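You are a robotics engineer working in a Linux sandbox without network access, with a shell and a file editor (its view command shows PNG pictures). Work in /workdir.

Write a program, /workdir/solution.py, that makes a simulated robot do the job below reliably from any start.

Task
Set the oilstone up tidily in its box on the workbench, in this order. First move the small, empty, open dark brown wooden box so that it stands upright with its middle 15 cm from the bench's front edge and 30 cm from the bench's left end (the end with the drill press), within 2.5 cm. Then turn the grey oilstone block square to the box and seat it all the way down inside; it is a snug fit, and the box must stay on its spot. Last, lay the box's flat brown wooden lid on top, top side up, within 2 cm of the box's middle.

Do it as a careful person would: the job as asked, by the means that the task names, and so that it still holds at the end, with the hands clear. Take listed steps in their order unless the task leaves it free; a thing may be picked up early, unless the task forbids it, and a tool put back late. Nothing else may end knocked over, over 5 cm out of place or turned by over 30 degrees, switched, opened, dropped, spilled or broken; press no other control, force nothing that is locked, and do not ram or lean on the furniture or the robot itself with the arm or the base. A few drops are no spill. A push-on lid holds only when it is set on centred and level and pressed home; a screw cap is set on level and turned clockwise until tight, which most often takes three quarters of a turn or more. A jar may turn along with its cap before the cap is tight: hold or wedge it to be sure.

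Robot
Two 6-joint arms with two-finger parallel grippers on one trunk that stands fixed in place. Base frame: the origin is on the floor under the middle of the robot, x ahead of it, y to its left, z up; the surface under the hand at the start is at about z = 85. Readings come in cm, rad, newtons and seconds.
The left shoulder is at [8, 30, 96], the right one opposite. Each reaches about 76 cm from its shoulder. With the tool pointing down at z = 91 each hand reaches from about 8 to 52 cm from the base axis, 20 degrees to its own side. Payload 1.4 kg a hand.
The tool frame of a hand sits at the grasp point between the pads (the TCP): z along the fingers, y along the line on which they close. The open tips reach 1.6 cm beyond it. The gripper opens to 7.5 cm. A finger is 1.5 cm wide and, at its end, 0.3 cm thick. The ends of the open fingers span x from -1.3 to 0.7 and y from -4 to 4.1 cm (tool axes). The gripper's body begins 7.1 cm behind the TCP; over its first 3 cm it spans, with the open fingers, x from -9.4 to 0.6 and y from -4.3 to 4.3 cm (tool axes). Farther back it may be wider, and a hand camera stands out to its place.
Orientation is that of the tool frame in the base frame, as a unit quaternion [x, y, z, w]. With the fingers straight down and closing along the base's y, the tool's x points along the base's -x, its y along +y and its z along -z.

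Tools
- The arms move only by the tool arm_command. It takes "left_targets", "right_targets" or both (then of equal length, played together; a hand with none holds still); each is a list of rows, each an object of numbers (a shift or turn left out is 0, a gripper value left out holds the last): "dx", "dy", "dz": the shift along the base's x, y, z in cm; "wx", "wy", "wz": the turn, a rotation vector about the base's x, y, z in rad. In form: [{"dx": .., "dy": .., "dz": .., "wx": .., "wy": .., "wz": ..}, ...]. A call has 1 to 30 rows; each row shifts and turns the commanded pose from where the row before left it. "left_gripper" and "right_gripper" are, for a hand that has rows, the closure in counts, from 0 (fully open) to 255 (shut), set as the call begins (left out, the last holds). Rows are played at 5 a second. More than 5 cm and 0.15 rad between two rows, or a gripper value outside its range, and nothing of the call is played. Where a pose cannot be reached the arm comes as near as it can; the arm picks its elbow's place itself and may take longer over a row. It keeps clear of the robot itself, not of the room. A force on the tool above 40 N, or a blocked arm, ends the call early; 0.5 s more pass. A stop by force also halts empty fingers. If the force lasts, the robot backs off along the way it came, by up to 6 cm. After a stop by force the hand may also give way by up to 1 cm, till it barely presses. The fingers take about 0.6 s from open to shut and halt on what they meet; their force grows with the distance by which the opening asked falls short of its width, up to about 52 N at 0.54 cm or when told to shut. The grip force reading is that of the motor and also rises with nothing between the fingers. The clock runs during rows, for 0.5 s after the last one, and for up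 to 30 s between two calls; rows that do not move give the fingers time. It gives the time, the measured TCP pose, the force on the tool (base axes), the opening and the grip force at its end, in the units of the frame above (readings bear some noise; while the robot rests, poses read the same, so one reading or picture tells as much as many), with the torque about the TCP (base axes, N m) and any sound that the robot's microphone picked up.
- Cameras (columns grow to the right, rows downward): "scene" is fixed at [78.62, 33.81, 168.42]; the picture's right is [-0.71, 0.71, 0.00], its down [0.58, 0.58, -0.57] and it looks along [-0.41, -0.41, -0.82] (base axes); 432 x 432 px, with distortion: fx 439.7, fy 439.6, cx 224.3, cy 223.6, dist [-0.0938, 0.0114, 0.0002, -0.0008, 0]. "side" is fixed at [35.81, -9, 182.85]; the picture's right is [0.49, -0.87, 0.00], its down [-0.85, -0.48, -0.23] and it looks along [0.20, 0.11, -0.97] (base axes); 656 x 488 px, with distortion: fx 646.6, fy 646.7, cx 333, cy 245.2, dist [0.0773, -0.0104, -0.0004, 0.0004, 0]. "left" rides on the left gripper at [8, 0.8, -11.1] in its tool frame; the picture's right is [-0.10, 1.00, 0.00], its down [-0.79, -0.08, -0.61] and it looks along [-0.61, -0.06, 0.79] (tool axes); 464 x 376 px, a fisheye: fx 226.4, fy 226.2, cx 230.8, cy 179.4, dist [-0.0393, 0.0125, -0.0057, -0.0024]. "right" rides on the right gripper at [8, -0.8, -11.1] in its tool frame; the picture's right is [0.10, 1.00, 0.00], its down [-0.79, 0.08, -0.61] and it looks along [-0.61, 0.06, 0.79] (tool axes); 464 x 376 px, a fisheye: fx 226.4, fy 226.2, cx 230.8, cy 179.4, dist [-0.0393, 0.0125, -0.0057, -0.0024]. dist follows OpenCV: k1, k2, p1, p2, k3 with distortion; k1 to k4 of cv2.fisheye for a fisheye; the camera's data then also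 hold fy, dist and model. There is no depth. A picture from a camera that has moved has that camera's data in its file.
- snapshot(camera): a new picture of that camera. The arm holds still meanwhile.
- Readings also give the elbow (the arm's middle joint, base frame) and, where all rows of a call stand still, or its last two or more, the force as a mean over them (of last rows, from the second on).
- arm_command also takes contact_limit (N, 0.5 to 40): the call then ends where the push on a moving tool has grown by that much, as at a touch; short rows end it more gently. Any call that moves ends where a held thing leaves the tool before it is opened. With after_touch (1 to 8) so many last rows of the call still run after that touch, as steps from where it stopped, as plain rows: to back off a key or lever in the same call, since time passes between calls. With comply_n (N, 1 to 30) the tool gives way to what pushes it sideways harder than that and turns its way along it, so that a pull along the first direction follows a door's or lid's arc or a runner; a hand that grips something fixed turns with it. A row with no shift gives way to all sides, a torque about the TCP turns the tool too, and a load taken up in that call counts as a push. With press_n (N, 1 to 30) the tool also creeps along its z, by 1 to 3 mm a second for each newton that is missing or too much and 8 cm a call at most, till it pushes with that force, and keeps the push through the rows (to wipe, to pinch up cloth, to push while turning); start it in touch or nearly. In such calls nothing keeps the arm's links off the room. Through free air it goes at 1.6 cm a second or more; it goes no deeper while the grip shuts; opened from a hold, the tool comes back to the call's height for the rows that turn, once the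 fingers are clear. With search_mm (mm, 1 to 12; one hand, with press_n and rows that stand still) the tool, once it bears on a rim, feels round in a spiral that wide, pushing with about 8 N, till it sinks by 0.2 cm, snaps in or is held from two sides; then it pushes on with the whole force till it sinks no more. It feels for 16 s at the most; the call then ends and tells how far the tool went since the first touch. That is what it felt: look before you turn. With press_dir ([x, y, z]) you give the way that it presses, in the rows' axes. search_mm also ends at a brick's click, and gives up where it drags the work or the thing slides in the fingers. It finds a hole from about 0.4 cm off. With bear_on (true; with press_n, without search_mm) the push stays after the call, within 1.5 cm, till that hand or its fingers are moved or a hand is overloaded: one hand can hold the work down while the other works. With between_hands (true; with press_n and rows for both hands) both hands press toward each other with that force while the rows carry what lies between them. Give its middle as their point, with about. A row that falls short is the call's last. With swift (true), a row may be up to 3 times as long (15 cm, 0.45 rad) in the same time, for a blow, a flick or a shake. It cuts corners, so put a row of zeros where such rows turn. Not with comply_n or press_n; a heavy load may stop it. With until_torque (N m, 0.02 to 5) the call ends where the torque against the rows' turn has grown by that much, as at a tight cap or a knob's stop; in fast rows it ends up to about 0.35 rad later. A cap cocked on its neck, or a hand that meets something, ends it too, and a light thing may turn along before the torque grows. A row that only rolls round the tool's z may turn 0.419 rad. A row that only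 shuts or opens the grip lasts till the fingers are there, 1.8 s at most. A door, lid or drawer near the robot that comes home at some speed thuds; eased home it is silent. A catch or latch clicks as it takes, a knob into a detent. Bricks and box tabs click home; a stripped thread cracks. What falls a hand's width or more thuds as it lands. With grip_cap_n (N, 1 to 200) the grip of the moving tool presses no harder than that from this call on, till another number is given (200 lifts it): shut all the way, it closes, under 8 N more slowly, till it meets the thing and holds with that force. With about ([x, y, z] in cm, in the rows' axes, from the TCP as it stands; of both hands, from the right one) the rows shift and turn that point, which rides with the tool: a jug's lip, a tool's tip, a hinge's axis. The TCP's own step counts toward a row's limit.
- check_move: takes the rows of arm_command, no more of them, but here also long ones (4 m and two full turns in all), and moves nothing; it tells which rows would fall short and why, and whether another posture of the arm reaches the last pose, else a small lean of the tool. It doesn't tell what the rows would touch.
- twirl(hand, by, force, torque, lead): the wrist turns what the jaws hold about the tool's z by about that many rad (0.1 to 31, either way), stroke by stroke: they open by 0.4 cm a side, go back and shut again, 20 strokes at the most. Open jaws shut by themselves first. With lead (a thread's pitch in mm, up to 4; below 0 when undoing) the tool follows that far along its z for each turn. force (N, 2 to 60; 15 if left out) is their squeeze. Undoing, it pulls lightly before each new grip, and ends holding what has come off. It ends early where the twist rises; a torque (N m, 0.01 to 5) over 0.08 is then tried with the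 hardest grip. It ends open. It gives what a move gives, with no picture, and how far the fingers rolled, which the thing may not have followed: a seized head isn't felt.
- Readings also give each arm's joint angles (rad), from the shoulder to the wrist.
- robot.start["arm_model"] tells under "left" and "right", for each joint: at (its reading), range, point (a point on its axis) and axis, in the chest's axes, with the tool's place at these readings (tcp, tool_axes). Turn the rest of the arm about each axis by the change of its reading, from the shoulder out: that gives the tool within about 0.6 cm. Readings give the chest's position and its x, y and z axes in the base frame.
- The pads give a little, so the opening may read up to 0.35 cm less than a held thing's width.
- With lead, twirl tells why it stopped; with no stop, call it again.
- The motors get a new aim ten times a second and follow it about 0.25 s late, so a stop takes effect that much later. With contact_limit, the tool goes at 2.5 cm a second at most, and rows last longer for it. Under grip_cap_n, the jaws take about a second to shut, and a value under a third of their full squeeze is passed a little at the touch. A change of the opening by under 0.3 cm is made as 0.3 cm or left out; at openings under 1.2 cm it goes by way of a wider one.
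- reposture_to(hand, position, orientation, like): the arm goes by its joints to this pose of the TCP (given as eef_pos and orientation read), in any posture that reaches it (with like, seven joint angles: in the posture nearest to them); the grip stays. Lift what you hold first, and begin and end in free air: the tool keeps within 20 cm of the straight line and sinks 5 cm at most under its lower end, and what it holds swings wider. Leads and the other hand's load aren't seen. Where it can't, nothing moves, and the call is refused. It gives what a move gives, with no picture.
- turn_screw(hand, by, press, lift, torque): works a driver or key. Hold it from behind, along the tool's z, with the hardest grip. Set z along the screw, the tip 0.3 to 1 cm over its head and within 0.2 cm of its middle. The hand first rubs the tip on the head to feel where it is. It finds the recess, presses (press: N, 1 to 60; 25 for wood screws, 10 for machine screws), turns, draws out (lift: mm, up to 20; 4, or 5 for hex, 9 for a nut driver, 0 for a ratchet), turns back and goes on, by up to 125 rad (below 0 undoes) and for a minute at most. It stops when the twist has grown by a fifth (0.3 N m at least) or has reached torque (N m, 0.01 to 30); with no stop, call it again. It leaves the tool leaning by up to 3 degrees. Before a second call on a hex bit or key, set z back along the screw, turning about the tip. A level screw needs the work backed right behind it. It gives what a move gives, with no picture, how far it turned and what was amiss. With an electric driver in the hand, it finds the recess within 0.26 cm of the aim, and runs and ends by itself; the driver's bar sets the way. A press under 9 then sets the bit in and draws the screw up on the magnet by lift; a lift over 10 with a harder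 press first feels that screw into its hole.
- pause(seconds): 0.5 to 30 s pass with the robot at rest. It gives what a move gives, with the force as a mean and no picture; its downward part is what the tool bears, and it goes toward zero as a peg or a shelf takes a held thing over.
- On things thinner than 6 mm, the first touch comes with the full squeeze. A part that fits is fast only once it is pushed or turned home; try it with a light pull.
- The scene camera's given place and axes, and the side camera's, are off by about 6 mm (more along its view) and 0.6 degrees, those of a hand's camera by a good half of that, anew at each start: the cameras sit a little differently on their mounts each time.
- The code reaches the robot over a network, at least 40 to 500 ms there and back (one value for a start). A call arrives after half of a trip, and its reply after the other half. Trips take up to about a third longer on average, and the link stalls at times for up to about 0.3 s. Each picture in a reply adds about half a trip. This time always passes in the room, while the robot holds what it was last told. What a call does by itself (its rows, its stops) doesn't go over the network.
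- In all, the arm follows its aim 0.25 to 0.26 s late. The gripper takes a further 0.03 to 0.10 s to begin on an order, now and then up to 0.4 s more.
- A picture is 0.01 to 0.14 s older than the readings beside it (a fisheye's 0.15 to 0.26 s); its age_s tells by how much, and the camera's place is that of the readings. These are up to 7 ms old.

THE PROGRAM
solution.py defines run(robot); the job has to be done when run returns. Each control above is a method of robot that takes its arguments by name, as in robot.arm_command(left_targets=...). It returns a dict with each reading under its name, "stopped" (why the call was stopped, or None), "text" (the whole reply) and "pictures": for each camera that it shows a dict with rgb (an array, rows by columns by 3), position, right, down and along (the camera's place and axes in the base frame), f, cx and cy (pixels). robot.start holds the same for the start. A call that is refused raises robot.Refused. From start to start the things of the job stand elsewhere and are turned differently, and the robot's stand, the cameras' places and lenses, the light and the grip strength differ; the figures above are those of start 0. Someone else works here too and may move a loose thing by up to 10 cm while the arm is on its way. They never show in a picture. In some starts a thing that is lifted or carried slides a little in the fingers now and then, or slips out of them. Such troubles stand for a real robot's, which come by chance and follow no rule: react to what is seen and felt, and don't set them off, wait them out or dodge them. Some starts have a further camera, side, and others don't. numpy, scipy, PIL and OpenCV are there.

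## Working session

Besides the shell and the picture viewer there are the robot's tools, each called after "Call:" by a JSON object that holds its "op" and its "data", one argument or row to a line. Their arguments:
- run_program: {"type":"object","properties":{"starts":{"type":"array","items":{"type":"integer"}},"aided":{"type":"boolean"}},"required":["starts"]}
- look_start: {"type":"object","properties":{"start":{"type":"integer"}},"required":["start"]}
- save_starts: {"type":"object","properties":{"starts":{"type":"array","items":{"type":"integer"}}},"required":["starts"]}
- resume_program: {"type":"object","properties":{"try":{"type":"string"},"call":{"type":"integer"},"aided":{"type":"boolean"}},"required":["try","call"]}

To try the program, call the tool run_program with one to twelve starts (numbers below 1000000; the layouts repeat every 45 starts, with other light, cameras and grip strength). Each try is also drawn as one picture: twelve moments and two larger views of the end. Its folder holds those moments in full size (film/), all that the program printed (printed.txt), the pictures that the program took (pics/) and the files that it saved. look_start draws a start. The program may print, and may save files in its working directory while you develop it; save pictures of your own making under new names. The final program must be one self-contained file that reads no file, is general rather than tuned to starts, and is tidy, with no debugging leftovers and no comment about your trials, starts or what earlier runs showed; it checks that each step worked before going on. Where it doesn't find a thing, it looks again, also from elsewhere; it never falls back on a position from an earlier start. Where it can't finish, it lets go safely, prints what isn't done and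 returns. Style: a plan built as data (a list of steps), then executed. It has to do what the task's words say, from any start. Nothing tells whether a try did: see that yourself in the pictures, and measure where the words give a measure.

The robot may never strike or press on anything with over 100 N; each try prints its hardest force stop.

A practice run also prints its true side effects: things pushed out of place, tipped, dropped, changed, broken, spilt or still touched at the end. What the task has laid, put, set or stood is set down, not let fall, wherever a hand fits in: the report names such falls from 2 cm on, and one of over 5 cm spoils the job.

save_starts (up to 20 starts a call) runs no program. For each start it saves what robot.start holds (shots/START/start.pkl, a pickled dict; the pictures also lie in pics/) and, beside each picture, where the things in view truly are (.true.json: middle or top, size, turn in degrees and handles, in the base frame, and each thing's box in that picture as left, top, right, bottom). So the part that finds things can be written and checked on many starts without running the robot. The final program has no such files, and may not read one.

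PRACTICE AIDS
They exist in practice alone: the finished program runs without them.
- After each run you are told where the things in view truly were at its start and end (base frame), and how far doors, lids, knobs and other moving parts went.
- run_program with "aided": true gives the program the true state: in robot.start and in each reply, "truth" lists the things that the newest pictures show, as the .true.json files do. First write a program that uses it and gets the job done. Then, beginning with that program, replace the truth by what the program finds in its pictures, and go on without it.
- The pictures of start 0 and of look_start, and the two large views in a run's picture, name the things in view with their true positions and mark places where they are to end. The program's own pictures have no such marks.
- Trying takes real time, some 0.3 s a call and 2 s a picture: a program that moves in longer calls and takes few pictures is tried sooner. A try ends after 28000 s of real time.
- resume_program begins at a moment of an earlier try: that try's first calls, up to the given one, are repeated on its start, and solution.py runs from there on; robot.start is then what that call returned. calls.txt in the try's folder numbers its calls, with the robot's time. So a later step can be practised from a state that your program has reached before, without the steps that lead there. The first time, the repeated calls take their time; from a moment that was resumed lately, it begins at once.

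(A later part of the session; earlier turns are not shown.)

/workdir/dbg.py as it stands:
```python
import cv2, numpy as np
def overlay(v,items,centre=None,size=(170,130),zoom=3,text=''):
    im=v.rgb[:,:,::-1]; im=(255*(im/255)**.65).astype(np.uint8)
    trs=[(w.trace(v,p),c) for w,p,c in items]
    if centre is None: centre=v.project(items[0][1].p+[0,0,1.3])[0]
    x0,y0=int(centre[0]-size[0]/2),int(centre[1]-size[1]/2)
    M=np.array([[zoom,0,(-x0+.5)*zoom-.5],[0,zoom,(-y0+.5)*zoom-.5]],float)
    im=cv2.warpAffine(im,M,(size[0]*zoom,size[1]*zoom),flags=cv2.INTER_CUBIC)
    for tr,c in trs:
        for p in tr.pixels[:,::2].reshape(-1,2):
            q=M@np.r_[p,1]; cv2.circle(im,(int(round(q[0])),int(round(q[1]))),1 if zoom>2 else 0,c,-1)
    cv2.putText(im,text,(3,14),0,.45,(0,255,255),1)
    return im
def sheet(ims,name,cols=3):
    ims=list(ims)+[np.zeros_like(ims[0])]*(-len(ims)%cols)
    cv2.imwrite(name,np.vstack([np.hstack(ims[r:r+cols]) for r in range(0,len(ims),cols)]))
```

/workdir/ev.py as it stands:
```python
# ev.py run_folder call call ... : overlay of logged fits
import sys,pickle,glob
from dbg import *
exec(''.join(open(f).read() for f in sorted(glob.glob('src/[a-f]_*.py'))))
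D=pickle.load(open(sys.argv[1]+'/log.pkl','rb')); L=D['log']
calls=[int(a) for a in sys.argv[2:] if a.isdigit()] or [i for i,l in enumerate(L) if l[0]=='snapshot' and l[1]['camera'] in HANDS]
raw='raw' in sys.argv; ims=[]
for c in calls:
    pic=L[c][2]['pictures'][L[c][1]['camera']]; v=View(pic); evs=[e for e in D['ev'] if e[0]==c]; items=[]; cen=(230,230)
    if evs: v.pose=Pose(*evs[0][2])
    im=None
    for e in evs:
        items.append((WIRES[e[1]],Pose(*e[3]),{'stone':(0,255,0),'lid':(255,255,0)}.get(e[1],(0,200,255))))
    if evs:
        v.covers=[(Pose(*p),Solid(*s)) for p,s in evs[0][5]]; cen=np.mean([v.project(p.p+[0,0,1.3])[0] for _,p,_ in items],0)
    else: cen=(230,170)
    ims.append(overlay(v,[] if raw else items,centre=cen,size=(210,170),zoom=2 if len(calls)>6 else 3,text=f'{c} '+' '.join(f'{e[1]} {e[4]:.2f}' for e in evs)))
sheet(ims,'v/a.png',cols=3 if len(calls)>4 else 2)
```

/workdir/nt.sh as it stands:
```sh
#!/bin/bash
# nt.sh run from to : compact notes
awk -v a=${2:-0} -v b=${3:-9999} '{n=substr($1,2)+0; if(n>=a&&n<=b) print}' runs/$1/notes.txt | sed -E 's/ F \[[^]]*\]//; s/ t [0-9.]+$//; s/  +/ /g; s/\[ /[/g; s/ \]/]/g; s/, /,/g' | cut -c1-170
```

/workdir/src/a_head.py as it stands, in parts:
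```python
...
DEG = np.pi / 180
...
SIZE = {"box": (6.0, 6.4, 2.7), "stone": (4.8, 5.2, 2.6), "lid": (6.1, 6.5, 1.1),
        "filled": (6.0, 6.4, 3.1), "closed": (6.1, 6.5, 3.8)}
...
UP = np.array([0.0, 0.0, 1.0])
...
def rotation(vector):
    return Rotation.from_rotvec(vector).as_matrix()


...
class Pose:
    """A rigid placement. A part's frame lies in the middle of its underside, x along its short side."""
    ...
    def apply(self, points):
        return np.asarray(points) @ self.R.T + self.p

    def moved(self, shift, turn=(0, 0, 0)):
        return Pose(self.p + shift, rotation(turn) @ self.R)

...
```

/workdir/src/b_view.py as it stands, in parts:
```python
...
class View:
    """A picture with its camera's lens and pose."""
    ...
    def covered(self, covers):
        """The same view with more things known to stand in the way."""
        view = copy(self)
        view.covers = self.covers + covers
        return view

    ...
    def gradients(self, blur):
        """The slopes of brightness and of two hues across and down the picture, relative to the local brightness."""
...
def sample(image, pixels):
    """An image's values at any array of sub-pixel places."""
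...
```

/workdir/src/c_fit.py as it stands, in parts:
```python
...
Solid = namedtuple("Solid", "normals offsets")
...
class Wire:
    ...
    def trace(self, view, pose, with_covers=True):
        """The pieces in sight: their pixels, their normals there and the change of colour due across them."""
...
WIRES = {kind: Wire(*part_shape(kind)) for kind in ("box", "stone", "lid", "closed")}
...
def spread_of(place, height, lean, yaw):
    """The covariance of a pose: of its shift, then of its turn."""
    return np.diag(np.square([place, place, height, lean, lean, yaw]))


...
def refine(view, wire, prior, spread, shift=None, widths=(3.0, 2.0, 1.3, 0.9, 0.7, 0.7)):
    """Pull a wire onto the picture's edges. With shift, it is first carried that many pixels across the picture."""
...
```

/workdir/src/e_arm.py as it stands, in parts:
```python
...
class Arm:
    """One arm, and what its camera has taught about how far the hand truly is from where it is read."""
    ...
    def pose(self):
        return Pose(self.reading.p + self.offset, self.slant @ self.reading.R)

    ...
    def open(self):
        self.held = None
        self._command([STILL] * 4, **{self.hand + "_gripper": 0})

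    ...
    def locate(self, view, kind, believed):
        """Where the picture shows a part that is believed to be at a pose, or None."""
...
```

Call:
{"op": "run_program", "data": {
  "starts": [4,24,9,11,15,17],
  "aided": true
}}

```text
start 4: the program ran to its end; ended at 366 s after 192 calls; force stops 0; side effects: none; picture: runs/011_start4/film.png
truly, at the start (base frame, cm): oilstone box middle [62.0, 0.9, 86.3], turned -60.0 degrees; workbench left end top [58.0, 16.0, 85.0], turned -90.0 degrees; oilstone middle [59.3, 33.8, 86.3], turned -107.0 degrees; oilstone box top [62.0, 0.9, 85.5], turned -60.0 degrees; oilstone box lid middle [64.5, -11.6, 85.5], turned -104.0 degrees; lid blank middle [73.0, -31.0, 85.5], turned -90.0 degrees; needle file middle [71.7, -41.5, 85.1], turned -86.0 degrees; raw lid casting middle [73.0, -21.5, 85.7], turned -90.0 degrees; lid blank middle [74.5, -26.5, 85.5], turned -90.0 degrees; raw lid casting middle [74.5, -17.5, 85.7], turned -90.0 degrees; safety goggles middle [80.0, 25.0, 88.7], turned -75.0 degrees; silicone lid mould middle [78.0, -40.0, 86.6], turned -90.0 degrees; mixing cup middle [76.0, -12.5, 87.4], turned -90.0 degrees; stirring stick middle [80.0, -21.5, 85.1], turned -82.0 degrees; kitchen scale tare button middle [74.5, -2.5, 86.9], slid to -0.0 (shut 0.0, open 0.2)
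truly, at the end (base frame, cm): oilstone box middle [60.5, 8.1, 86.3], turned -58.0 degrees; workbench left end top [58.0, 16.0, 85.0], turned -90.0 degrees; oilstone middle [60.5, 8.1, 86.8], turned 122.0 degrees; oilstone box top [60.5, 8.1, 85.5], turned -58.0 degrees; oilstone box lid middle [60.7, 8.7, 88.7], turned -56.0 degrees
truly, parts that move: kitchen scale tare button slides from 0 (shut) to 2 (open) mm: -0 at the start, -0 to -0 on the way, -0 at the end; drill chuck turns from 0 (shut) to 360 (open) degrees: 0 at the start, 0 to 0 on the way, 0 at the end; drill quill slides from 0 (shut) to 34 (open) mm: -0 at the start, -0 to -0 on the way, -0 at the end; drill press switch turns from -24 (shut) to 24 (open) degrees: -24 at the start, -24 to -24 on the way, -24 at the end; drill feed lever turns from 0 (shut) to 80 (open) degrees: -0 at the start, -0 to -0 on the way, -0 at the end; disc sander switch turns from -24 (shut) to 24 (open) degrees: -24 at the start, -24 to -24 on the way, -24 at the end
Setback: the stone is not where it was
Setback: the stone has left the fingers
Setback: the stone has caught on the rim
The oilstone is set up in its box.
calls 193

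start 24: the program ran to its end; ended at 214 s after 132 calls; force stops 0; side effects: none; picture: runs/011_start24/film.png
truly, at the start (base frame, cm): oilstone box middle [61.5, -14.4, 86.3], turned -136.0 degrees; workbench left end top [58.0, 11.0, 85.0], turned -90.0 degrees; oilstone middle [64.9, 25.7, 86.3], turned -153.0 degrees; oilstone box top [61.5, -14.4, 85.5], turned -136.0 degrees; oilstone box lid middle [65.9, -34.3, 85.5], turned 30.0 degrees; raw lid casting middle [73.0, -26.5, 85.7], turned -90.0 degrees; lid blank middle [73.0, -36.0, 85.5], turned -90.0 degrees; lid blank middle [74.5, -31.5, 85.5], turned -90.0 degrees; raw lid casting middle [74.5, -22.5, 85.7], turned -90.0 degrees; needle file middle [71.7, -46.5, 85.1], turned -86.0 degrees; mixing cup middle [76.0, -17.5, 87.4], turned -90.0 degrees; safety goggles middle [80.0, 20.0, 88.7], turned -75.0 degrees; stirring stick middle [80.0, -26.5, 85.1], turned -82.0 degrees; silicone lid mould middle [78.0, -45.0, 86.6], turned -90.0 degrees; kitchen scale tare button middle [74.5, -7.5, 86.9], slid to -0.0 (shut 0.0, open 0.2)
truly, at the end (base frame, cm): oilstone box middle [60.7, 2.3, 86.3], turned -149.0 degrees; workbench left end top [58.0, 11.0, 85.0], turned -90.0 degrees; oilstone middle [60.7, 2.4, 86.8], turned -149.0 degrees; oilstone box top [60.7, 2.3, 85.5], turned -149.0 degrees; oilstone box lid middle [61.0, 2.7, 88.5], turned 31.0 degrees
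truly, parts that move: kitchen scale tare button slides from 0 (shut) to 2 (open) mm: -0 at the start, -0 to -0 on the way, -0 at the end; drill press switch turns from -24 (shut) to 24 (open) degrees: -24 at the start, -24 to -24 on the way, -24 at the end; drill chuck turns from 0 (shut) to 360 (open) degrees: 0 at the start, 0 to 0 on the way, 0 at the end; drill quill slides from 0 (shut) to 34 (open) mm: -0 at the start, -0 to -0 on the way, -0 at the end; disc sander switch turns from -24 (shut) to 24 (open) degrees: -24 at the start, -24 to -24 on the way, -24 at the end; drill feed lever turns from 0 (shut) to 80 (open) degrees: -0 at the start, -0 to -0 on the way, -0 at the end
The oilstone is set up in its box.
calls 133

start 9: the program ran to its end; ended at 175 s after 107 calls; force stops 0; side effects: none; picture: runs/011_start9/film.png
truly, at the start (base frame, cm): oilstone box middle [57.0, -6.1, 86.3], turned -60.0 degrees; workbench left end top [53.0, 11.0, 85.0], turned -90.0 degrees; oilstone middle [55.0, 29.8, 86.3], turned 103.0 degrees; oilstone box top [57.0, -6.1, 85.5], turned -60.0 degrees; oilstone box lid middle [53.1, -16.2, 85.5], turned 68.0 degrees; raw lid casting middle [68.0, -26.5, 85.7], turned -90.0 degrees; lid blank middle [68.0, -36.0, 85.5], turned -90.0 degrees; lid blank middle [69.5, -31.5, 85.5], turned -90.0 degrees; raw lid casting middle [69.5, -22.5, 85.7], turned -90.0 degrees; needle file middle [66.7, -46.5, 85.1], turned -86.0 degrees; mixing cup middle [71.0, -17.5, 87.4], turned -90.0 degrees; safety goggles middle [75.0, 20.0, 88.7], turned -75.0 degrees; stirring stick middle [75.0, -26.5, 85.1], turned -82.0 degrees; silicone lid mould middle [73.0, -45.0, 86.6], turned -90.0 degrees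; kitchen scale tare button middle [69.5, -7.5, 86.9], slid to -0.0 (shut 0.0, open 0.2); part-a resin bottle middle [81.5, -35.0, 90.6], turned -80.0 degrees
truly, at the end (base frame, cm): oilstone box middle [55.0, 2.6, 86.3], turned -92.0 degrees; workbench left end top [53.0, 11.0, 85.0], turned -90.0 degrees; oilstone middle [55.1, 2.6, 86.8], turned 88.0 degrees; oilstone box top [55.0, 2.6, 85.5], turned -92.0 degrees; oilstone box lid middle [55.2, 3.0, 88.5], turned 88.0 degrees
truly, parts that move: kitchen scale tare button slides from 0 (shut) to 2 (open) mm: -0 at the start, -0 to -0 on the way, -0 at the end; drill press switch turns from -24 (shut) to 24 (open) degrees: -24 at the start, -24 to -24 on the way, -24 at the end; drill chuck turns from 0 (shut) to 360 (open) degrees: 0 at the start, 0 to 0 on the way, 0 at the end; drill quill slides from 0 (shut) to 34 (open) mm: -0 at the start, -0 to -0 on the way, -0 at the end; drill feed lever turns from 0 (shut) to 80 (open) degrees: -0 at the start, -0 to -0 on the way, -0 at the end; disc sander switch turns from -24 (shut) to 24 (open) degrees: -24 at the start, -24 to -24 on the way, -24 at the end
The oilstone is set up in its box.
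calls 108

start 11: the program ran to its end; ended at 204 s after 107 calls; force stops 0; side effects: none; picture: runs/011_start11/film.png
truly, at the start (base frame, cm): oilstone box middle [62.9, -6.0, 86.3], turned -90.0 degrees; workbench left end top [53.0, 16.0, 85.0], turned -90.0 degrees; oilstone middle [55.7, 30.7, 86.3], turned -86.0 degrees; oilstone box top [62.9, -6.0, 85.5], turned -90.0 degrees; oilstone box lid middle [53.9, -23.1, 85.5], turned 148.0 degrees; lid blank middle [68.0, -31.0, 85.5], turned -90.0 degrees; raw lid casting middle [68.0, -21.5, 85.7], turned -90.0 degrees; needle file middle [66.7, -41.5, 85.1], turned -86.0 degrees; lid blank middle [69.5, -26.5, 85.5], turned -90.0 degrees; raw lid casting middle [69.5, -17.5, 85.7], turned -90.0 degrees; safety goggles middle [75.0, 25.0, 88.7], turned -75.0 degrees; silicone lid mould middle [73.0, -40.0, 86.6], turned -90.0 degrees; mixing cup middle [71.0, -12.5, 87.4], turned -90.0 degrees; stirring stick middle [75.0, -21.5, 85.1], turned -82.0 degrees; kitchen scale tare button middle [69.5, -2.5, 86.9], slid to -0.0 (shut 0.0, open 0.2); red marking pen middle [73.7, -52.4, 85.3], turned 136.0 degrees
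truly, at the end (base frame, cm): oilstone box middle [54.6, 8.4, 86.3], turned -79.0 degrees; workbench left end top [53.0, 16.0, 85.0], turned -90.0 degrees; oilstone middle [54.5, 8.5, 86.8], turned -79.0 degrees; oilstone box top [54.6, 8.4, 85.5], turned -79.0 degrees; oilstone box lid middle [54.5, 8.7, 88.5], turned 101.0 degrees
truly, parts that move: kitchen scale tare button slides from 0 (shut) to 2 (open) mm: -0 at the start, -0 to -0 on the way, -0 at the end; drill press switch turns from -24 (shut) to 24 (open) degrees: -24 at the start, -24 to -24 on the way, -24 at the end; drill chuck turns from 0 (shut) to 360 (open) degrees: 0 at the start, 0 to 0 on the way, 0 at the end; drill quill slides from 0 (shut) to 34 (open) mm: -0 at the start, -0 to -0 on the way, -0 at the end; drill feed lever turns from 0 (shut) to 80 (open) degrees: -0 at the start, -0 to -0 on the way, -0 at the end
The oilstone is set up in its box.
calls 108

start 15: the program ran to its end; ended at 188 s after 107 calls; force stops 0; side effects: none; picture: runs/011_start15/film.png
truly, at the start (base frame, cm): oilstone box middle [63.2, -21.8, 86.3], turned -169.0 degrees; workbench left end top [58.0, 11.0, 85.0], turned -90.0 degrees; oilstone middle [55.8, 15.1, 86.3], turned -75.0 degrees; oilstone box top [63.2, -21.8, 85.5], turned -169.0 degrees; oilstone box lid middle [49.7, -38.0, 85.5], turned -44.0 degrees; raw lid casting middle [73.0, -26.5, 85.7], turned -90.0 degrees; lid blank middle [73.0, -36.0, 85.5], turned -90.0 degrees; lid blank middle [74.5, -31.5, 85.5], turned -90.0 degrees; raw lid casting middle [74.5, -22.5, 85.7], turned -90.0 degrees; needle file middle [71.7, -46.5, 85.1], turned -86.0 degrees; mixing cup middle [76.0, -17.5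, 87.4], turned -90.0 degrees; safety goggles middle [80.0, 20.0, 88.7], turned -75.0 degrees; stirring stick middle [80.0, -26.5, 85.1], turned -82.0 degrees; silicone lid mould middle [78.0, -45.0, 86.6], turned -90.0 degrees; kitchen scale tare button middle [74.5, -7.5, 86.9], slid to -0.0 (shut 0.0, open 0.2)
truly, at the end (base frame, cm): oilstone box middle [60.9, 2.9, 86.3], turned -131.0 degrees; workbench left end top [58.0, 11.0, 85.0], turned -90.0 degrees; oilstone middle [60.9, 2.8, 86.8], turned -131.0 degrees; oilstone box top [60.9, 2.9, 85.5], turned -131.0 degrees; oilstone box lid middle [61.2, 3.2, 88.5], turned 49.0 degrees
truly, parts that move: kitchen scale tare button slides from 0 (shut) to 2 (open) mm: -0 at the start, -0 to -0 on the way, -0 at the end; drill press switch turns from -24 (shut) to 24 (open) degrees: -24 at the start, -24 to -24 on the way, -24 at the end; drill chuck turns from 0 (shut) to 360 (open) degrees: 0 at the start, 0 to 0 on the way, 0 at the end; drill feed lever turns from 0 (shut) to 80 (open) degrees: -0 at the start, -0 to -0 on the way, -0 at the end; drill quill slides from 0 (shut) to 34 (open) mm: -0 at the start, -0 to -0 on the way, -0 at the end; disc sander switch turns from -24 (shut) to 24 (open) degrees: -24 at the start, -24 to -24 on the way, -24 at the end
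The oilstone is set up in its box.
calls 108

start 17: the program ran to its end; ended at 165 s after 104 calls; force stops 0; side effects: none; picture: runs/011_start17/film.png
truly, at the start (base frame, cm): oilstone box middle [57.0, 2.8, 86.3], turned -60.0 degrees; workbench left end top [53.0, 16.0, 85.0], turned -90.0 degrees; oilstone middle [47.8, 31.4, 86.3], turned -173.0 degrees; oilstone box top [57.0, 2.8, 85.5], turned -60.0 degrees; oilstone box lid middle [51.7, -7.3, 85.5], turned 40.0 degrees; lid blank middle [68.0, -31.0, 85.5], turned -90.0 degrees; raw lid casting middle [68.0, -21.5, 85.7], turned -90.0 degrees; needle file middle [66.7, -41.5, 85.1], turned -86.0 degrees; lid blank middle [69.5, -26.5, 85.5], turned -90.0 degrees; raw lid casting middle [69.5, -17.5, 85.7], turned -90.0 degrees; safety goggles middle [75.0, 25.0, 88.7], turned -75.0 degrees; silicone lid mould middle [73.0, -40.0, 86.6], turned -90.0 degrees; mixing cup middle [71.0, -12.5, 87.4], turned -90.0 degrees; stirring stick middle [75.0, -21.5, 85.1], turned -82.0 degrees; kitchen scale tare button middle [69.5, -2.5, 86.9], slid to -0.0 (shut 0.0, open 0.2); red marking pen middle [73.7, -52.4, 85.3], turned 136.0 degrees
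truly, at the end (base frame, cm): oilstone box middle [56.1, 8.4, 86.3], turned -59.0 degrees; workbench left end top [53.0, 16.0, 85.0], turned -90.0 degrees; oilstone box top [56.1, 8.4, 85.5], turned -59.0 degrees; oilstone box lid middle [56.1, 8.2, 88.2], turned 121.0 degrees
truly, parts that move: kitchen scale tare button slides from 0 (shut) to 2 (open) mm: -0 at the start, -0 to -0 on the way, -0 at the end; drill chuck turns from 0 (shut) to 360 (open) degrees: 0 at the start, 0 to 0 on the way, 0 at the end; drill quill slides from 0 (shut) to 34 (open) mm: -0 at the start, -0 to -0 on the way, -0 at the end; drill feed lever turns from 0 (shut) to 80 (open) degrees: -0 at the start, -0 to -0 on the way, -0 at the end; drill press switch turns from -24 (shut) to 24 (open) degrees: -24 at the start, -24 to -24 on the way, -24 at the end; disc sander switch turns from -24 (shut) to 24 (open) degrees: -24 at the start, -24 to -24 on the way, -24 at the end; sanding disc turns from 0 (shut) to 360 (open) degrees: 0 at the start, 0 to 0 on the way, 0 at the end
The oilstone is set up in its box.
calls 105
```

```bash
cd /workdir && grep -h -E "SEATED|NEAR|SETBACK" runs/011_start*/notes.txt | cut -c1-150; n=$(grep "caught on the rim" runs/011_start4/notes.txt | head -1 | sed -E 's/\[([0-9]+)\].*/\1/'); ./nt.sh 011_start4 $((n-22)) $((n+3)); grep -B12 "left the fingers" runs/011_start4/notes.txt | cut -c1-150 | grep -E "cmd|PICK"
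```

```text
[71] SEATED stone True whole 0.67 part 0.82 [0.03 0.17 0.68] y-0.2 l1.0 tint [-0.22 -0.57 -0.22]
[104] SEATED lid True whole 0.61 part 0.63 [-0.06  0.12  2.77] y-0.3 l0.6 tint [-0.48 -0.45 -0.09]
[67] SEATED stone True whole 0.79 part 0.78 [ 0.   -0.07  0.48] y1.1 l0.4 tint [-0.09 -0.6  -0.21]
[103] SEATED lid True whole 0.68 part 0.62 [-0.03 -0.05  2.71] y1.0 l0.8 tint [-0.33 -0.44 -0.08]
[69] SEATED stone True whole 0.71 part 0.79 [-0.22 -0.01  0.69] y0.7 l1.8 tint [-0.17 -0.6  -0.22]
[101] SEATED lid True whole 0.61 part 0.72 [-0.01  0.13  2.89] y-0.3 l2.6 tint [-0.48 -0.41 -0.08]
[94] SEATED stone True whole 0.74 part 0.76 [0.01 0.03 0.54] y0.5 l0.5 tint [ 0.03 -0.64 -0.22]
[129] SEATED lid True whole 0.69 part 0.73 [0.2  0.01 2.6 ] y-0.5 l0.4 tint [-0.41 -0.47 -0.08]
[35] SETBACK the stone is not where it was
[51] SETBACK the stone has left the fingers
[57] SEATED stone False whole 0.64 part 0.37 [-0.02 -0.05 -0.33] y0.2 l0.7 tint [-1.33 -0.33 -0.03]
[59] SEATED stone False whole 0.66 part 0.33 [-0.11 -0.   -0.41] y-0.6 l1.0 tint [-1.1  -0.37 -0.04]
[62] SEATED stone False whole 0.70 part 0.46 [ 0.02 -0.18 -0.4 ] y0.6 l1.3 tint [-1.11 -0.29 -0.05]
[62] NEAR stone None cpu 8.9
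[90] SETBACK the stone has caught on the rim
[111] SEATED stone False whole 0.67 part 0.29 [-0.02 -0.04 -0.4 ] y0.2 l1.1 tint [-1.31 -0.3  -0.03]
[113] SEATED stone False whole 0.64 part 0.36 [ 0.   -0.08 -0.34] y-1.3 l1.2 tint [-1.12 -0.36 -0.04]
[116] SEATED stone False whole 0.70 part 0.45 [-0.04 -0.03 -0.26] y0.9 l2.5 tint [-1.14 -0.3  -0.04]
[116] NEAR stone None cpu 7.3
[156] SEATED stone True whole 0.76 part 0.84 [-0.16  0.01  0.62] y0.4 l1.1 tint [-0.15 -0.59 -0.2 ]
[189] SEATED lid True whole 0.65 part 0.67 [0.   0.05 2.72] y-0.1 l1.0 tint [-0.24 -0.41 -0.06]
[74] SEATED stone True whole 0.64 part 0.85 [-0.02  0.14  0.64] y-0.6 l1.6 tint [-0.26 -0.6  -0.21]
[104] SEATED lid True whole 0.65 part 0.68 [-0.13  0.09  2.79] y-0.4 l0.3 tint [-0.72 -0.48 -0.09]
[68] snap left box:[60.0,8.3,86.3],-57,t0 stone:[55.3,25.8,86.3],-153,t0 lid:[64.5,-11.6,85.5],-104,t0
[68] SIGHT left stone sc 0.87 d [0.58 -0.63 1.4] rot [-0.9 -4.3 -0.2] off [0.14 0.48 -1.08] slant [0.9 4.3 0.]
[69] cmd l [1.64 0.1 -2.76] [-1.1 -4.9 -0.4] -> [52.81,23.91,93.0] op 7.51 
[69] miss [-0.08 0.06 -0.08] [-0. 0.1 0.]
[70] snap left box:[60.0,8.3,86.3],-57,t0 stone:[55.3,25.8,86.3],-153,t0 lid:[64.5,-11.6,85.5],-104,t0
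[70] SIGHT left stone sc 0.85 d [-0. 0.35 0.15] rot [0. 0.1 0.1] off [0.13 0.14 -1.24] slant [0.9 4.2 0.]
[71] cmd l [0.76 0.81 -1.66] [0. 0.3 0.1] -> [53.64,24.85,91.34] op 7.51 
[71] miss [-0.01 -0.09 -0.06] [0.1 0.4 0.]
[72] snap left box:[60.0,8.3,86.3],-57,t0 stone:[55.3,25.8,86.3],-153,t0 lid:[64.5,-11.6,85.5],-104,t0
[72] SIGHT left stone sc 0.80 d [-0.01 0.02 0.01] rot [0.2 0.1 0.2] off [0.13 0.13 -1.24] slant [0.7 4.1 -0.]
[73] cmd l [0.86 0.37 -2.18] [0.2 0.5 0.2] -> [54.56,25.21,89.14] op 7.51 
[73] miss [-0.03 0. -0.06] [0.1 0.2 -0.]
[74] cmd l [0. 0. 0.] [0. 0. 0.] 255 -> [54.57,25.24,89.13] op 5.13 
[75] cmd l [-0.45 -0.23 2.5] [0. -0. -0.] -> [53.75,24.96,90.46] op 5.13 
[76] cmd l [0.37 0.05 1.17] [-0.6 -2.2 0.1] -> [53.96,25.15,91.76] op 5.13 
[76] miss [0.16 -0.14 -0.13] [-0.2 -0.6 -0.1]
[77] snap left box:[60.0,8.3,86.3],-57,t0 stone:[54.6,25.8,88.7],-153,t1 lid:[64.5,-11.6,85.5],-104,t0
[77] LOAD stone sc 0.70 d [-0.01 0.04 -0.16] rot [-0.2 0.2 0.2] at [54.56 25.59 87.62] y27.1 l0.9
[78] cmd l [4.97 -5.1 -0.22] [2.6 -0.8 -41.8] -> [58.58,20.11,90.62] op 5.13 
[79] cmd l [5.63 -5.19 1.81] [3. -1.9 -42.1] -> [64.38,14.97,92.57] op 5.1 
[80] snap left box:[60.0,8.3,86.3],-57,t0 stone:[64.7,14.8,89.2],124,t3 lid:[64.5,-11.6,85.5],-104,t0
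[80] LOAD stone sc 0.75 d [0.56 -0.02 0.24] rot [0.1 5. -0.4] at [64.77 14.74 87.87] y-56.5 l5.3
[80] SIGHT left box sc 0.73 d [0.06 0.06 -0.17] rot [1.3 -0.7 -0.4] off [0.14 0.21 -1.29] slant [-0.6 4.8 -0.1]
[81] cmd l [0. 0. 1.27] [0. 0. 0.] -> [64.41,14.96,93.84] op 5.1 
[81] miss [0.03 0.03 -0.07] [-0.1 -0.1 0.1]
[82] cmd l [-6.28 -6.31 0.42] [-0.2 6.5 -0.2] -> [58.14,8.74,94.08] op 5.1 
[82] miss [-0.01 -0.09 0.18] [-0.6 -0.2 -0.2]
[83] snap left box:[60.0,8.3,86.3],-57,t0 stone:[58.3,9.1,90.4],124,t9 lid:[64.5,-11.6,85.5],-104,t0
[83] LOAD stone sc 0.78 d [0.7 -0.02 0.08] rot [-0. 9.1 -0.1] at [57.82 8.76 88.73] y-57.3 l19.4
[83] SIGHT left box sc 0.62 d [-0.09 -0.48 -0.03] rot [0.5 0.8 0.] off [0.11 0.77 -1.3] slant [-1.1 4. -0.1]
[84] cmd l [0.97 -0.59 0.14] [-7.7 -4.4 0.3] -> [59.27,8.17,94.08] op 5.1 
[84] miss [-0.08 -0.03 0.05] [-0.5 -0.5 -0.2]
[85] snap left box:[60.0,8.3,86.3],-57,t0 stone:[59.7,7.9,90.3],124,t8 lid:[64.5,-11.6,85.5],-104,t0
[85] LOAD stone sc 0.65 d [0. 0. 0.] rot [0. 0. 0.] at [59.25 8.22 88.77] y-56.7 l11.9
[85] SIGHT left box sc 0.59 d [-0.33 0.53 0.31] rot [-1.6 -0.4 -0.7] off [0.49 0.03 -1.6] slant [0.5 4.4 -0.]
[86] cmd l [-0.23 0.65 -0.48] [-2. -0.8 -1.1] -> [59.0,8.73,93.68] op 5.1 
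[87] cmd l [0.1 0.1 -0.15] [0.2 0.2 -0.3] -> [58.86,8.86,93.56] op 5.1 
[87] miss [0.24 -0.03 -0.03] [0. -0.2 -0.1]
[88] cmd l [1.48 -0.31 -0.13] [0. -0.2 -0.1] -> [60.38,8.61,93.45] op 5.1 
[89] cmd l [-0.08 -0.05 -0.81] [-0.2 -1.2 -0.2] -> [60.76,8.54,93.11] op 5.1 
[90] cmd l [-1.24 0.19 -1.05] [-1.7 -8.3 0.6] -> [59.61,8.53,93.2] op 5.1 
[90] SETBACK the stone has caught on the rim
[91] cmd l [0.16 -0.09 0.4] [-0.4 -0.7 -0.8] -> [59.65,8.63,93.2] op 5.1 
[92] cmd l [0. 0. 0.93] [0. -0. -0.] -> [59.28,8.65,93.33] op 5.1 
[93] cmd l [0.37 -0.02 0.8] [-0.3 -1.3 -0.] -> [59.59,8.58,93.96] op 5.1 
[93] miss [0.06 0.05 0.17] [-0.1 -0.6 -0.]
[46]   cmd l [ 0.38  0.89 -2.18] [-0.1  0.1 -0.3]  -> [50.92, 31.51, 88.34] F [-0.4, -0.4, 1.1] op 7.51  t 86.4
[47]   cmd l [0. 0. 0.] [0. 0. 0.] 255 -> [50.96, 31.51, 88.28] F [-1.8, 0.0, 1.8] op 5.13  t 88.1
[48]   cmd l [-0.17 -0.47  2.5 ] [-0.  0. -0.]  -> [50.64, 31.19, 90.03] F [1.5, -0.5, -3.3] op 5.13  t 90.0
[49]   cmd l [ 0.15 -0.15  0.75] [ 0.2 -1.6  0.2]  -> [50.71, 30.84, 90.69] F [0.3, 0.8, -4.6] op 5.13  t 91.5
[51]   cmd l [ 4.19 -5.35  0.05] [  2.8  -0.4 -42.2]  -> [55.2, 25.05, 91.05] F [-0.3, -0.3, -0.8] op 0.0 stopped in row 13 (left hand): the held thin
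```

```bash
cd /workdir && python3 ev.py runs/011_start4 77 80 83 85; grep -H " LOAD " runs/0*/notes.txt | awk '{s=$0; sub(/.* d \[/,"",s); split(s,a,"]"); n=split(a[1],v," "); if (v[1]*v[1]+v[3]*v[3]>0.16) print}' | sed -E 's/  +/ /g; s/runs\///; s/\/notes.txt//' | cut -c1-150
```

```text
005_start6:[81] LOAD stone sc 0.67 n 22 d [ 0.67 0.01 -0.91] rot [ 1. 6.4 -0.2] at [55.34 3.13 88.1 ] y116.5 l18.1
005_start6:[83] LOAD stone sc 0.47 n 12 d [-0.59 0.01 1.01] rot [-0.6 -4.3 0.7] at [57.4 4.69 87.25] y118.3 l3.3
005_start6:[85] LOAD stone sc 0.66 n 19 d [ 1.45 0.38 -0.36] rot [ 1.2 -2.5 1.4] at [55.54 3.87 85.68] y116.5 l3.6
006_start7:[21] LOAD box sc 0.51 n 42 d [0.33 0.08 0.62] rot [-1.2 -3.2 -0.7] at [52.97 2.79 87.54] y151.2 l3.3
006_start7:[73] LOAD stone sc 0.42 n 20 d [-0.47 0.13 -1.16] rot [-0.2 3.9 0.2] at [54.59 2.65 87.63] y-29.9 l4.3
007_start1:[51] LOAD box sc 0.76 n 26 d [0.4 0.01 0.12] rot [0. 5.8 0.2] at [60.15 12.68 87.48] y159.8 l6.2
010_start8:[18] LOAD box sc 0.63 n 36 d [ 0.36 -0.06 -0.2 ] rot [-0.5 3.9 0.2] at [ 63.88 -11.48 86.65] y28.9 l4.5
011_start4:[80] LOAD stone sc 0.75 d [ 0.56 -0.02 0.24] rot [ 0.1 5. -0.4] at [64.77 14.74 87.87] y-56.5 l5.3
011_start4:[83] LOAD stone sc 0.78 d [ 0.7 -0.02 0.08] rot [-0. 9.1 -0.1] at [57.82 8.76 88.73] y-57.3 l19.4
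```

View /workdir/v/a.png

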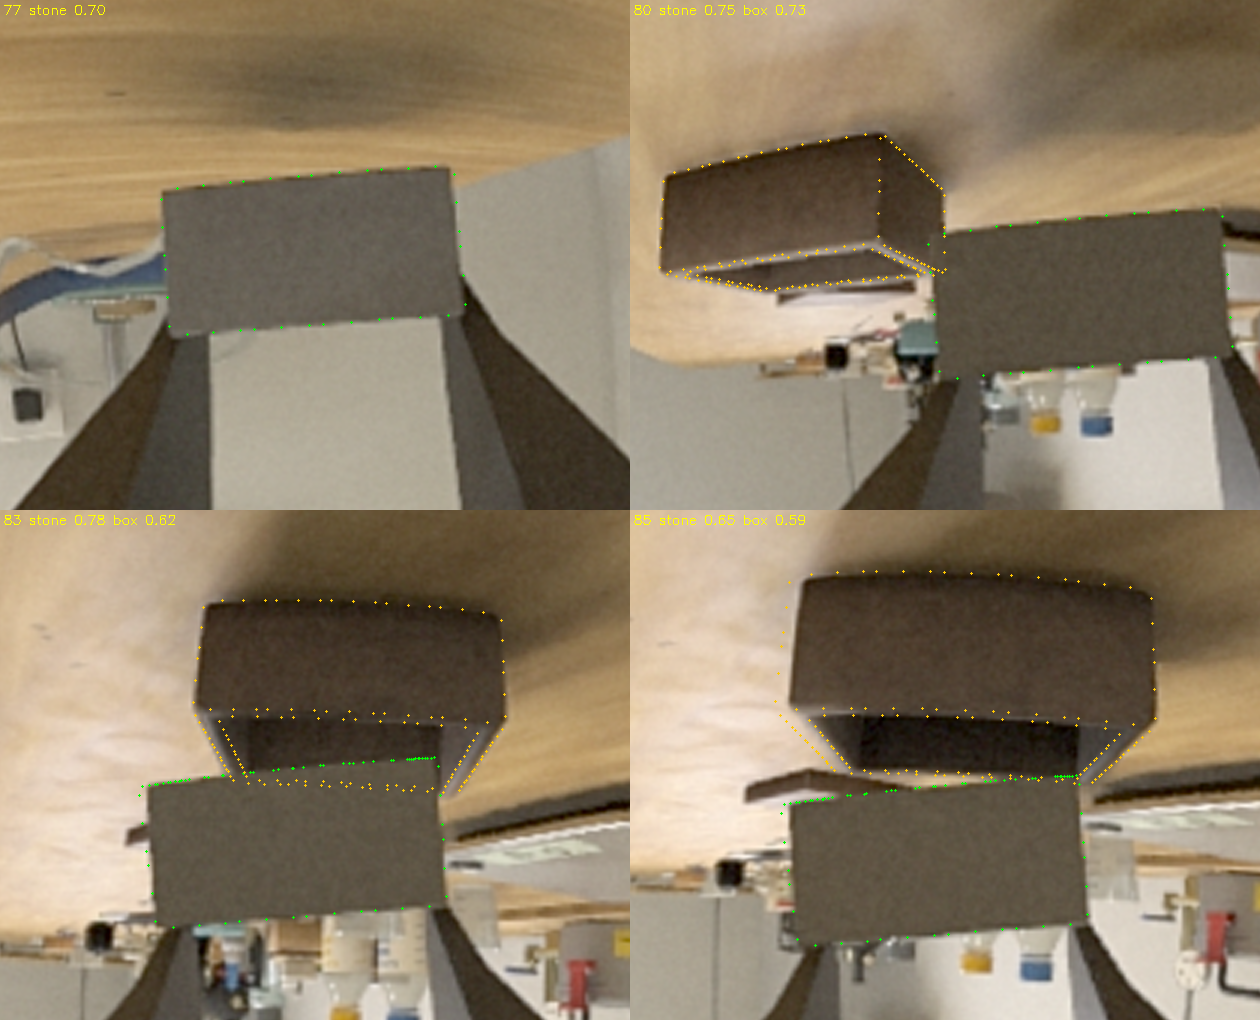

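```bash
cd /workdir && python3 ev.py runs/011_start4 83 85 raw && python3 -c "
from PIL import Image
a=Image.open('v/a.png'); a.crop((100,0,1260,360)).save('v/a.png')"; ./nt.sh 011_start4 132 150 | grep -v miss
```

```text
[132] snap left box:[60.1,8.2,86.3],-57,t0 stone:[55.1,25.5,88.4],-154,t1 lid:[64.5,-11.6,85.5],-104,t0
[132] LOAD stone sc 0.62 d [-0.06 -0. -0.14] rot [-0.5 0.3 0.1] at [55.12 25.07 87.36] y25.3 l0.9
[133] cmd l [4.83 -4.97 0.03] [2.5 -0.8 -40.9] -> [58.94,19.84,90.5] op 5.17 
[134] cmd l [5.52 -5.07 1.88] [2.6 -2.3 -40.9] -> [64.66,14.88,92.58] op 5.17 
[135] snap left box:[60.1,8.2,86.3],-57,t0 stone:[65.0,14.8,89.8],125,t1 lid:[64.5,-11.6,85.5],-104,t0
[135] LOAD stone sc 0.74 d [0. 0. 0.] rot [0. 0. 0.] at [65.14 14.59 88.53] y-55.8 l0.3
[135] SIGHT left box sc 0.73 d [0.1 0.04 -0.15] rot [1.1 -0.7 -0.6] off [0.14 0.19 -1.29] slant [-0.5 4.7 -0.1]
[136] cmd l [0. 0. 0.61] [0. -0. 0.] -> [64.69,14.95,93.68] op 5.17 
[137] cmd l [0.06 -0.06 -0.56] [0. -0. 0.3] -> [64.78,14.88,92.9] op 5.17 
[138] cmd l [-6.44 -6.47 0.73] [3.6 9.7 -1.3] -> [58.21,8.64,92.8] op 5.17 
[139] cmd l [0.13 -0.23 0.83] [-0.7 -0.6 -0.2] -> [58.28,8.46,93.61] op 5.17 
[140] snap left box:[60.1,8.2,86.3],-57,t0 stone:[58.4,9.1,90.9],123,t12 lid:[64.5,-11.6,85.5],-104,t0
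[140] LOAD stone sc 0.71 d [0. 0. 0.] rot [0. 0. 0.] at [58.17 8.38 89.54] y-57.1 l11.7
[140] SIGHT left box sc 0.68 d [-0.01 -0.67 -0.08] rot [-2.6 0.4 -0.7] off [0.1 0.53 -1.17] slant [2.1 4.3 0.]
[141] cmd l [1.15 -0.63 -0.77] [-2.8 0. -1.] -> [59.4,7.79,92.84] op 5.17 
[142] snap left box:[60.1,8.2,86.3],-57,t0 stone:[59.4,8.0,90.2],122,t11 lid:[64.5,-11.6,85.5],-104,t0
[142] LOAD stone sc 0.63 d [0. 0. 0.] rot [0. 0. 0.] at [59.25 8.03 88.88] y-57.8 l11.1
[142] SIGHT left box sc 0.57 d [0.09 0.33 -0.06] rot [1. -0.2 -0.3] off [0.03 0.31 -1.11] slant [1.1 4.5 0.]
[143] cmd l [0.41 0.2 -0.94] [0.9 0.1 -0.2] -> [59.75,8.1,91.9] op 5.17 
[144] cmd l [1.33 -0.4 -0.15] [0.2 -0. -0.] -> [61.26,7.76,91.83] op 5.17 
[145] cmd l [-0.19 -0.05 -0.86] [-0.2 -1. -0.2] -> [61.28,7.83,90.93] op 5.17 
[146] cmd l [-0.79 0.01 -0.48] [-2.5 -9.5 0.2] -> [60.65,7.67,90.68] op 5.17 
[147] cmd l [-0.96 0.49 -0.23] [0.2 0.2 -0.1] -> [59.85,8.16,90.66] op 5.17 
[147] LOWER gap 0.47
[148] cmd l [0. 0. -0.4] [0. 0. 0.] -> [59.89,8.12,90.54] op 5.17 
[149] cmd l [-0.02 0.02 -0.4] [0. 0. 0.] -> [59.9,8.11,90.51] op 5.17 
[149] LOWERED [0.05 -0.05 -0.15] load [60.22 7.96 86.68] y-58.4 l1.7
[150] cmd l [0.06 -0.09 0.77] [-0.4 -0.4 -0.] -> [59.89,8.02,90.63] op 5.17 
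```

View /workdir/v/a.png

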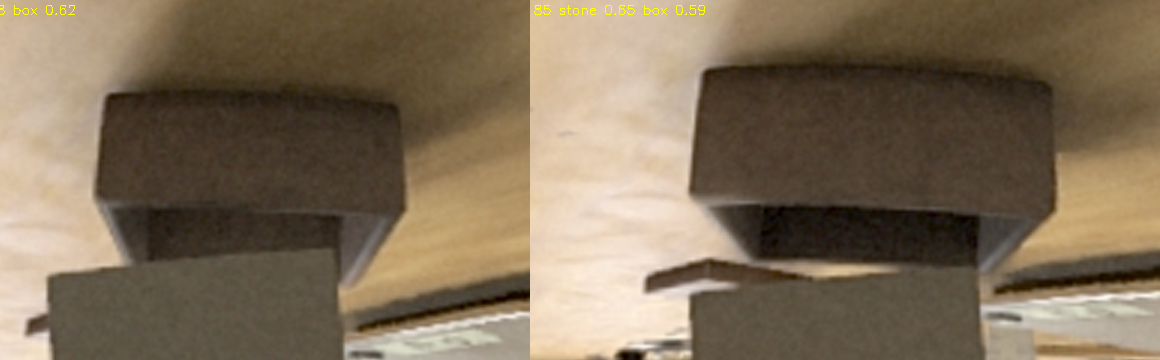

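```bash
cd /workdir && cat > t21.py <<'EOF'
# benchmark of sightings: repeatability from perturbed priors, and error of (load - box) against truth
import sys,pickle,glob,os
from dbg import *
exec(''.join(open(f).read() for f in sorted(glob.glob('src/[a-f]_*.py'))))
if len(sys.argv)>2: exec(open(sys.argv[2]).read())
TN = {'box': 'oilstone box', 'filled': 'oilstone box', 'stone': 'oilstone', 'lid': 'oilstone box lid'}
def events(d):
    D=pickle.load(open(d+'/log.pkl','rb'))
    if not isinstance(D,dict): return
    L=D['log']
    sights={(int(l.split()[0][1:-1]),l.split()[3]) for l in open(d+'/notes.txt') if ' SIGHT ' in l}
    for e in D['ev']:
        if (e[0],e[1]) not in sights or e[4]<0.5 or e[1] not in TN: continue
        if d.endswith('010_start24') and 90<e[0]<157: continue
        v=View(L[e[0]][2]['pictures'][L[e[0]][1]['camera']]); v.pose=Pose(*e[2]); v.covers=[(Pose(*p),Solid(*s)) for p,s in e[5]]
        load=[x for x in D['ev'] if x[0]==e[0] and x[1]!=e[1] and (x[0],x[1]) not in sights]
        T={t['name']:t for t in L[e[0]][2].get('truth',[]) if 'centre' in t}
        yield e,v,load,T
def one(d):
    out=[]; rng=np.random.default_rng(0)
    for e,v,load,T in events(d):
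        base=Pose(*e[3]); tcp=Pose(*e[5][0][0]).p; res=[]
        for k in range(4):
            b=base.moved(rng.normal(0,.3,3),rng.normal(0,.8*DEG,3)); doubt=0.55
            a=Arm.__new__(Arm); a.doubt=doubt; a.reading=Pose(tcp); a.offset=np.zeros(3); a.slant=np.eye(3)
            sc=[]; s0=globals()['search']
            def s(*x,**k): f=s0(*x,**k); sc.append(f); return f
            globals()['search']=s; a.locate(v,e[1],b); globals()['search']=s0
            res.append(sc[0])
        P=np.array([f.pose.apply([0,0,SIZE[e[1]][2]]) for f in res]); spread=np.linalg.norm(P-P.mean(0),axis=1).max()
        errs=[]
        if load and TN[e[1]] in T and TN[load[0][1]] in T:
            lk=load[0][1]; lp=refine(v.covered([]) if 0 else v,WIRES[lk],Pose(*load[0][3]),spread_of(1e-3,1e-3,1e-5,1e-5),widths=(.7,)).pose.apply([0,0,SIZE[lk][2]/2])
            true=np.array(T[TN[lk]]['centre'])-T[TN[e[1]]]['centre']
            for f in res:
                up=rotation(np.cross(f.pose.R[:,2],UP)); errs.append(up@(lp-f.pose.apply([0,0,1.35]))-true)
        out.append((d[5:]+f'[{e[0]}]',e[1],spread,np.mean([f.score for f in res]),errs))
    return out
if __name__=='__main__':
    import multiprocessing as mp
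    cv2.setNumThreads(1)
    with mp.Pool(2) as p: R=sum(p.map(one,[d for g in sys.argv[1].split(',') for d in sorted(glob.glob(g)) if os.path.exists(d+'/log.pkl')]),[])
    for k in TN:
        r=[x for x in R if x[1]==k]; sp=np.array([x[2] for x in r]); sc=np.array([x[3] for x in r])
        print(k,len(r),f'spread med {np.median(sp):.3f} p90 {np.percentile(sp,90):.3f} >0.2: {(sp>0.2).sum()}  score min {sc.min():.2f} p10 {np.percentile(sc,10):.2f} med {np.median(sc):.2f}')
        E=np.array([e for x in r for e in x[4]])
        if len(E): n=np.linalg.norm(E[:,:2],axis=1); print('    rel err mean',E.mean(0).round(2),'sd',E.std(0).round(2),f'xy p50 {np.median(n):.2f} p90 {np.percentile(n,90):.2f} max {n.max():.2f}')
    print([f'{x[0]} {x[2]:.2f}' for x in sorted(R,key=lambda x:-x[2])[:8]])
EOF
time OMP_NUM_THREADS=1 python3 t21.py 'runs/007*,runs/01*'
```

```text
box 101 spread med 0.008 p90 0.038 >0.2: 3  score min 0.51 p10 0.55 med 0.62
    rel err mean [-0.04  0.02  0.  ] sd [0.12 0.12 0.14] xy p50 0.13 p90 0.29 max 0.38
filled 41 spread med 0.009 p90 0.029 >0.2: 0  score min 0.55 p10 0.62 med 0.72
    rel err mean [-0.    0.02  0.02] sd [0.18 0.13 0.14] xy p50 0.20 p90 0.32 max 0.42
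stone 69 spread med 0.006 p90 0.016 >0.2: 0  score min 0.57 p10 0.74 med 0.84
lid 58 spread med 0.008 p90 0.026 >0.2: 0  score min 0.67 p10 0.69 med 0.75
['010_start13[12] 0.37', '010_start24[72] 0.30', '011_start4[85] 0.30', '011_start9[54] 0.14', '010_start8[10] 0.13', '011_start24[73] 0.13', '010_start8[13] 0.11', '007_start1[71] 0.11']
real	0m49.987s
user	1m11.041s
sys	0m2.140s
```

```bash
cd /workdir && cat > v/pA.py <<'EOF'
def edge_profiles(view, trace, offsets, blur):
    at = trace.pixels[:, None] + offsets[:, None, None] * trace.normals[:, None, None]
    slope = sum(sample(part, at).mean(2) * trace.normals[:, None, axis, None]
                for axis, part in enumerate(view.gradients(blur)))
    wrong_way = (slope * trace.expected[:, None]).sum(-1) < 0
    s=np.linalg.norm(slope, axis=-1) * np.where(wrong_way, 0.4, 1.0)
    return np.maximum(s-K*ndimage.maximum_filter1d(s,17,axis=1),0)/(1-K)
K=0.2
EOF
OMP_NUM_THREADS=1 python3 t21.py 'runs/007*,runs/01*' v/pA.py; sed -i 's/^K=0.2/K=0.1/' v/pA.py;  OMP_NUM_THREADS=1 python3 t21.py 'runs/007*,runs/01*' v/pA.py
```

```text
box 101 spread med 0.008 p90 0.027 >0.2: 3  score min 0.49 p10 0.55 med 0.61
    rel err mean [-0.04  0.02  0.  ] sd [0.12 0.13 0.14] xy p50 0.13 p90 0.29 max 0.38
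filled 41 spread med 0.009 p90 0.027 >0.2: 0  score min 0.55 p10 0.61 med 0.71
    rel err mean [-0.    0.02  0.02] sd [0.18 0.13 0.14] xy p50 0.20 p90 0.32 max 0.42
stone 69 spread med 0.006 p90 0.018 >0.2: 0  score min 0.57 p10 0.74 med 0.84
lid 58 spread med 0.008 p90 0.034 >0.2: 0  score min 0.67 p10 0.69 med 0.75
['010_start13[12] 0.34', '010_start24[72] 0.31', '011_start4[85] 0.28', '010_start8[10] 0.12', '007_start1[71] 0.11', '007_start2[10] 0.10', '011_start24[73] 0.09', '010_start24[296] 0.08']
box 101 spread med 0.007 p90 0.024 >0.2: 3  score min 0.51 p10 0.55 med 0.62
    rel err mean [-0.04  0.02  0.  ] sd [0.12 0.12 0.14] xy p50 0.13 p90 0.29 max 0.38
filled 41 spread med 0.008 p90 0.026 >0.2: 0  score min 0.56 p10 0.62 med 0.72
    rel err mean [-0.    0.02  0.02] sd [0.18 0.13 0.14] xy p50 0.20 p90 0.33 max 0.42
stone 69 spread med 0.006 p90 0.016 >0.2: 0  score min 0.57 p10 0.74 med 0.84
lid 58 spread med 0.008 p90 0.031 >0.2: 0  score min 0.67 p10 0.69 med 0.75
['010_start13[12] 0.37', '010_start24[72] 0.29', '011_start4[85] 0.28', '011_start9[54] 0.14', '010_start8[10] 0.13', '011_start24[73] 0.11', '007_start1[71] 0.11', '007_start2[10] 0.08']
```

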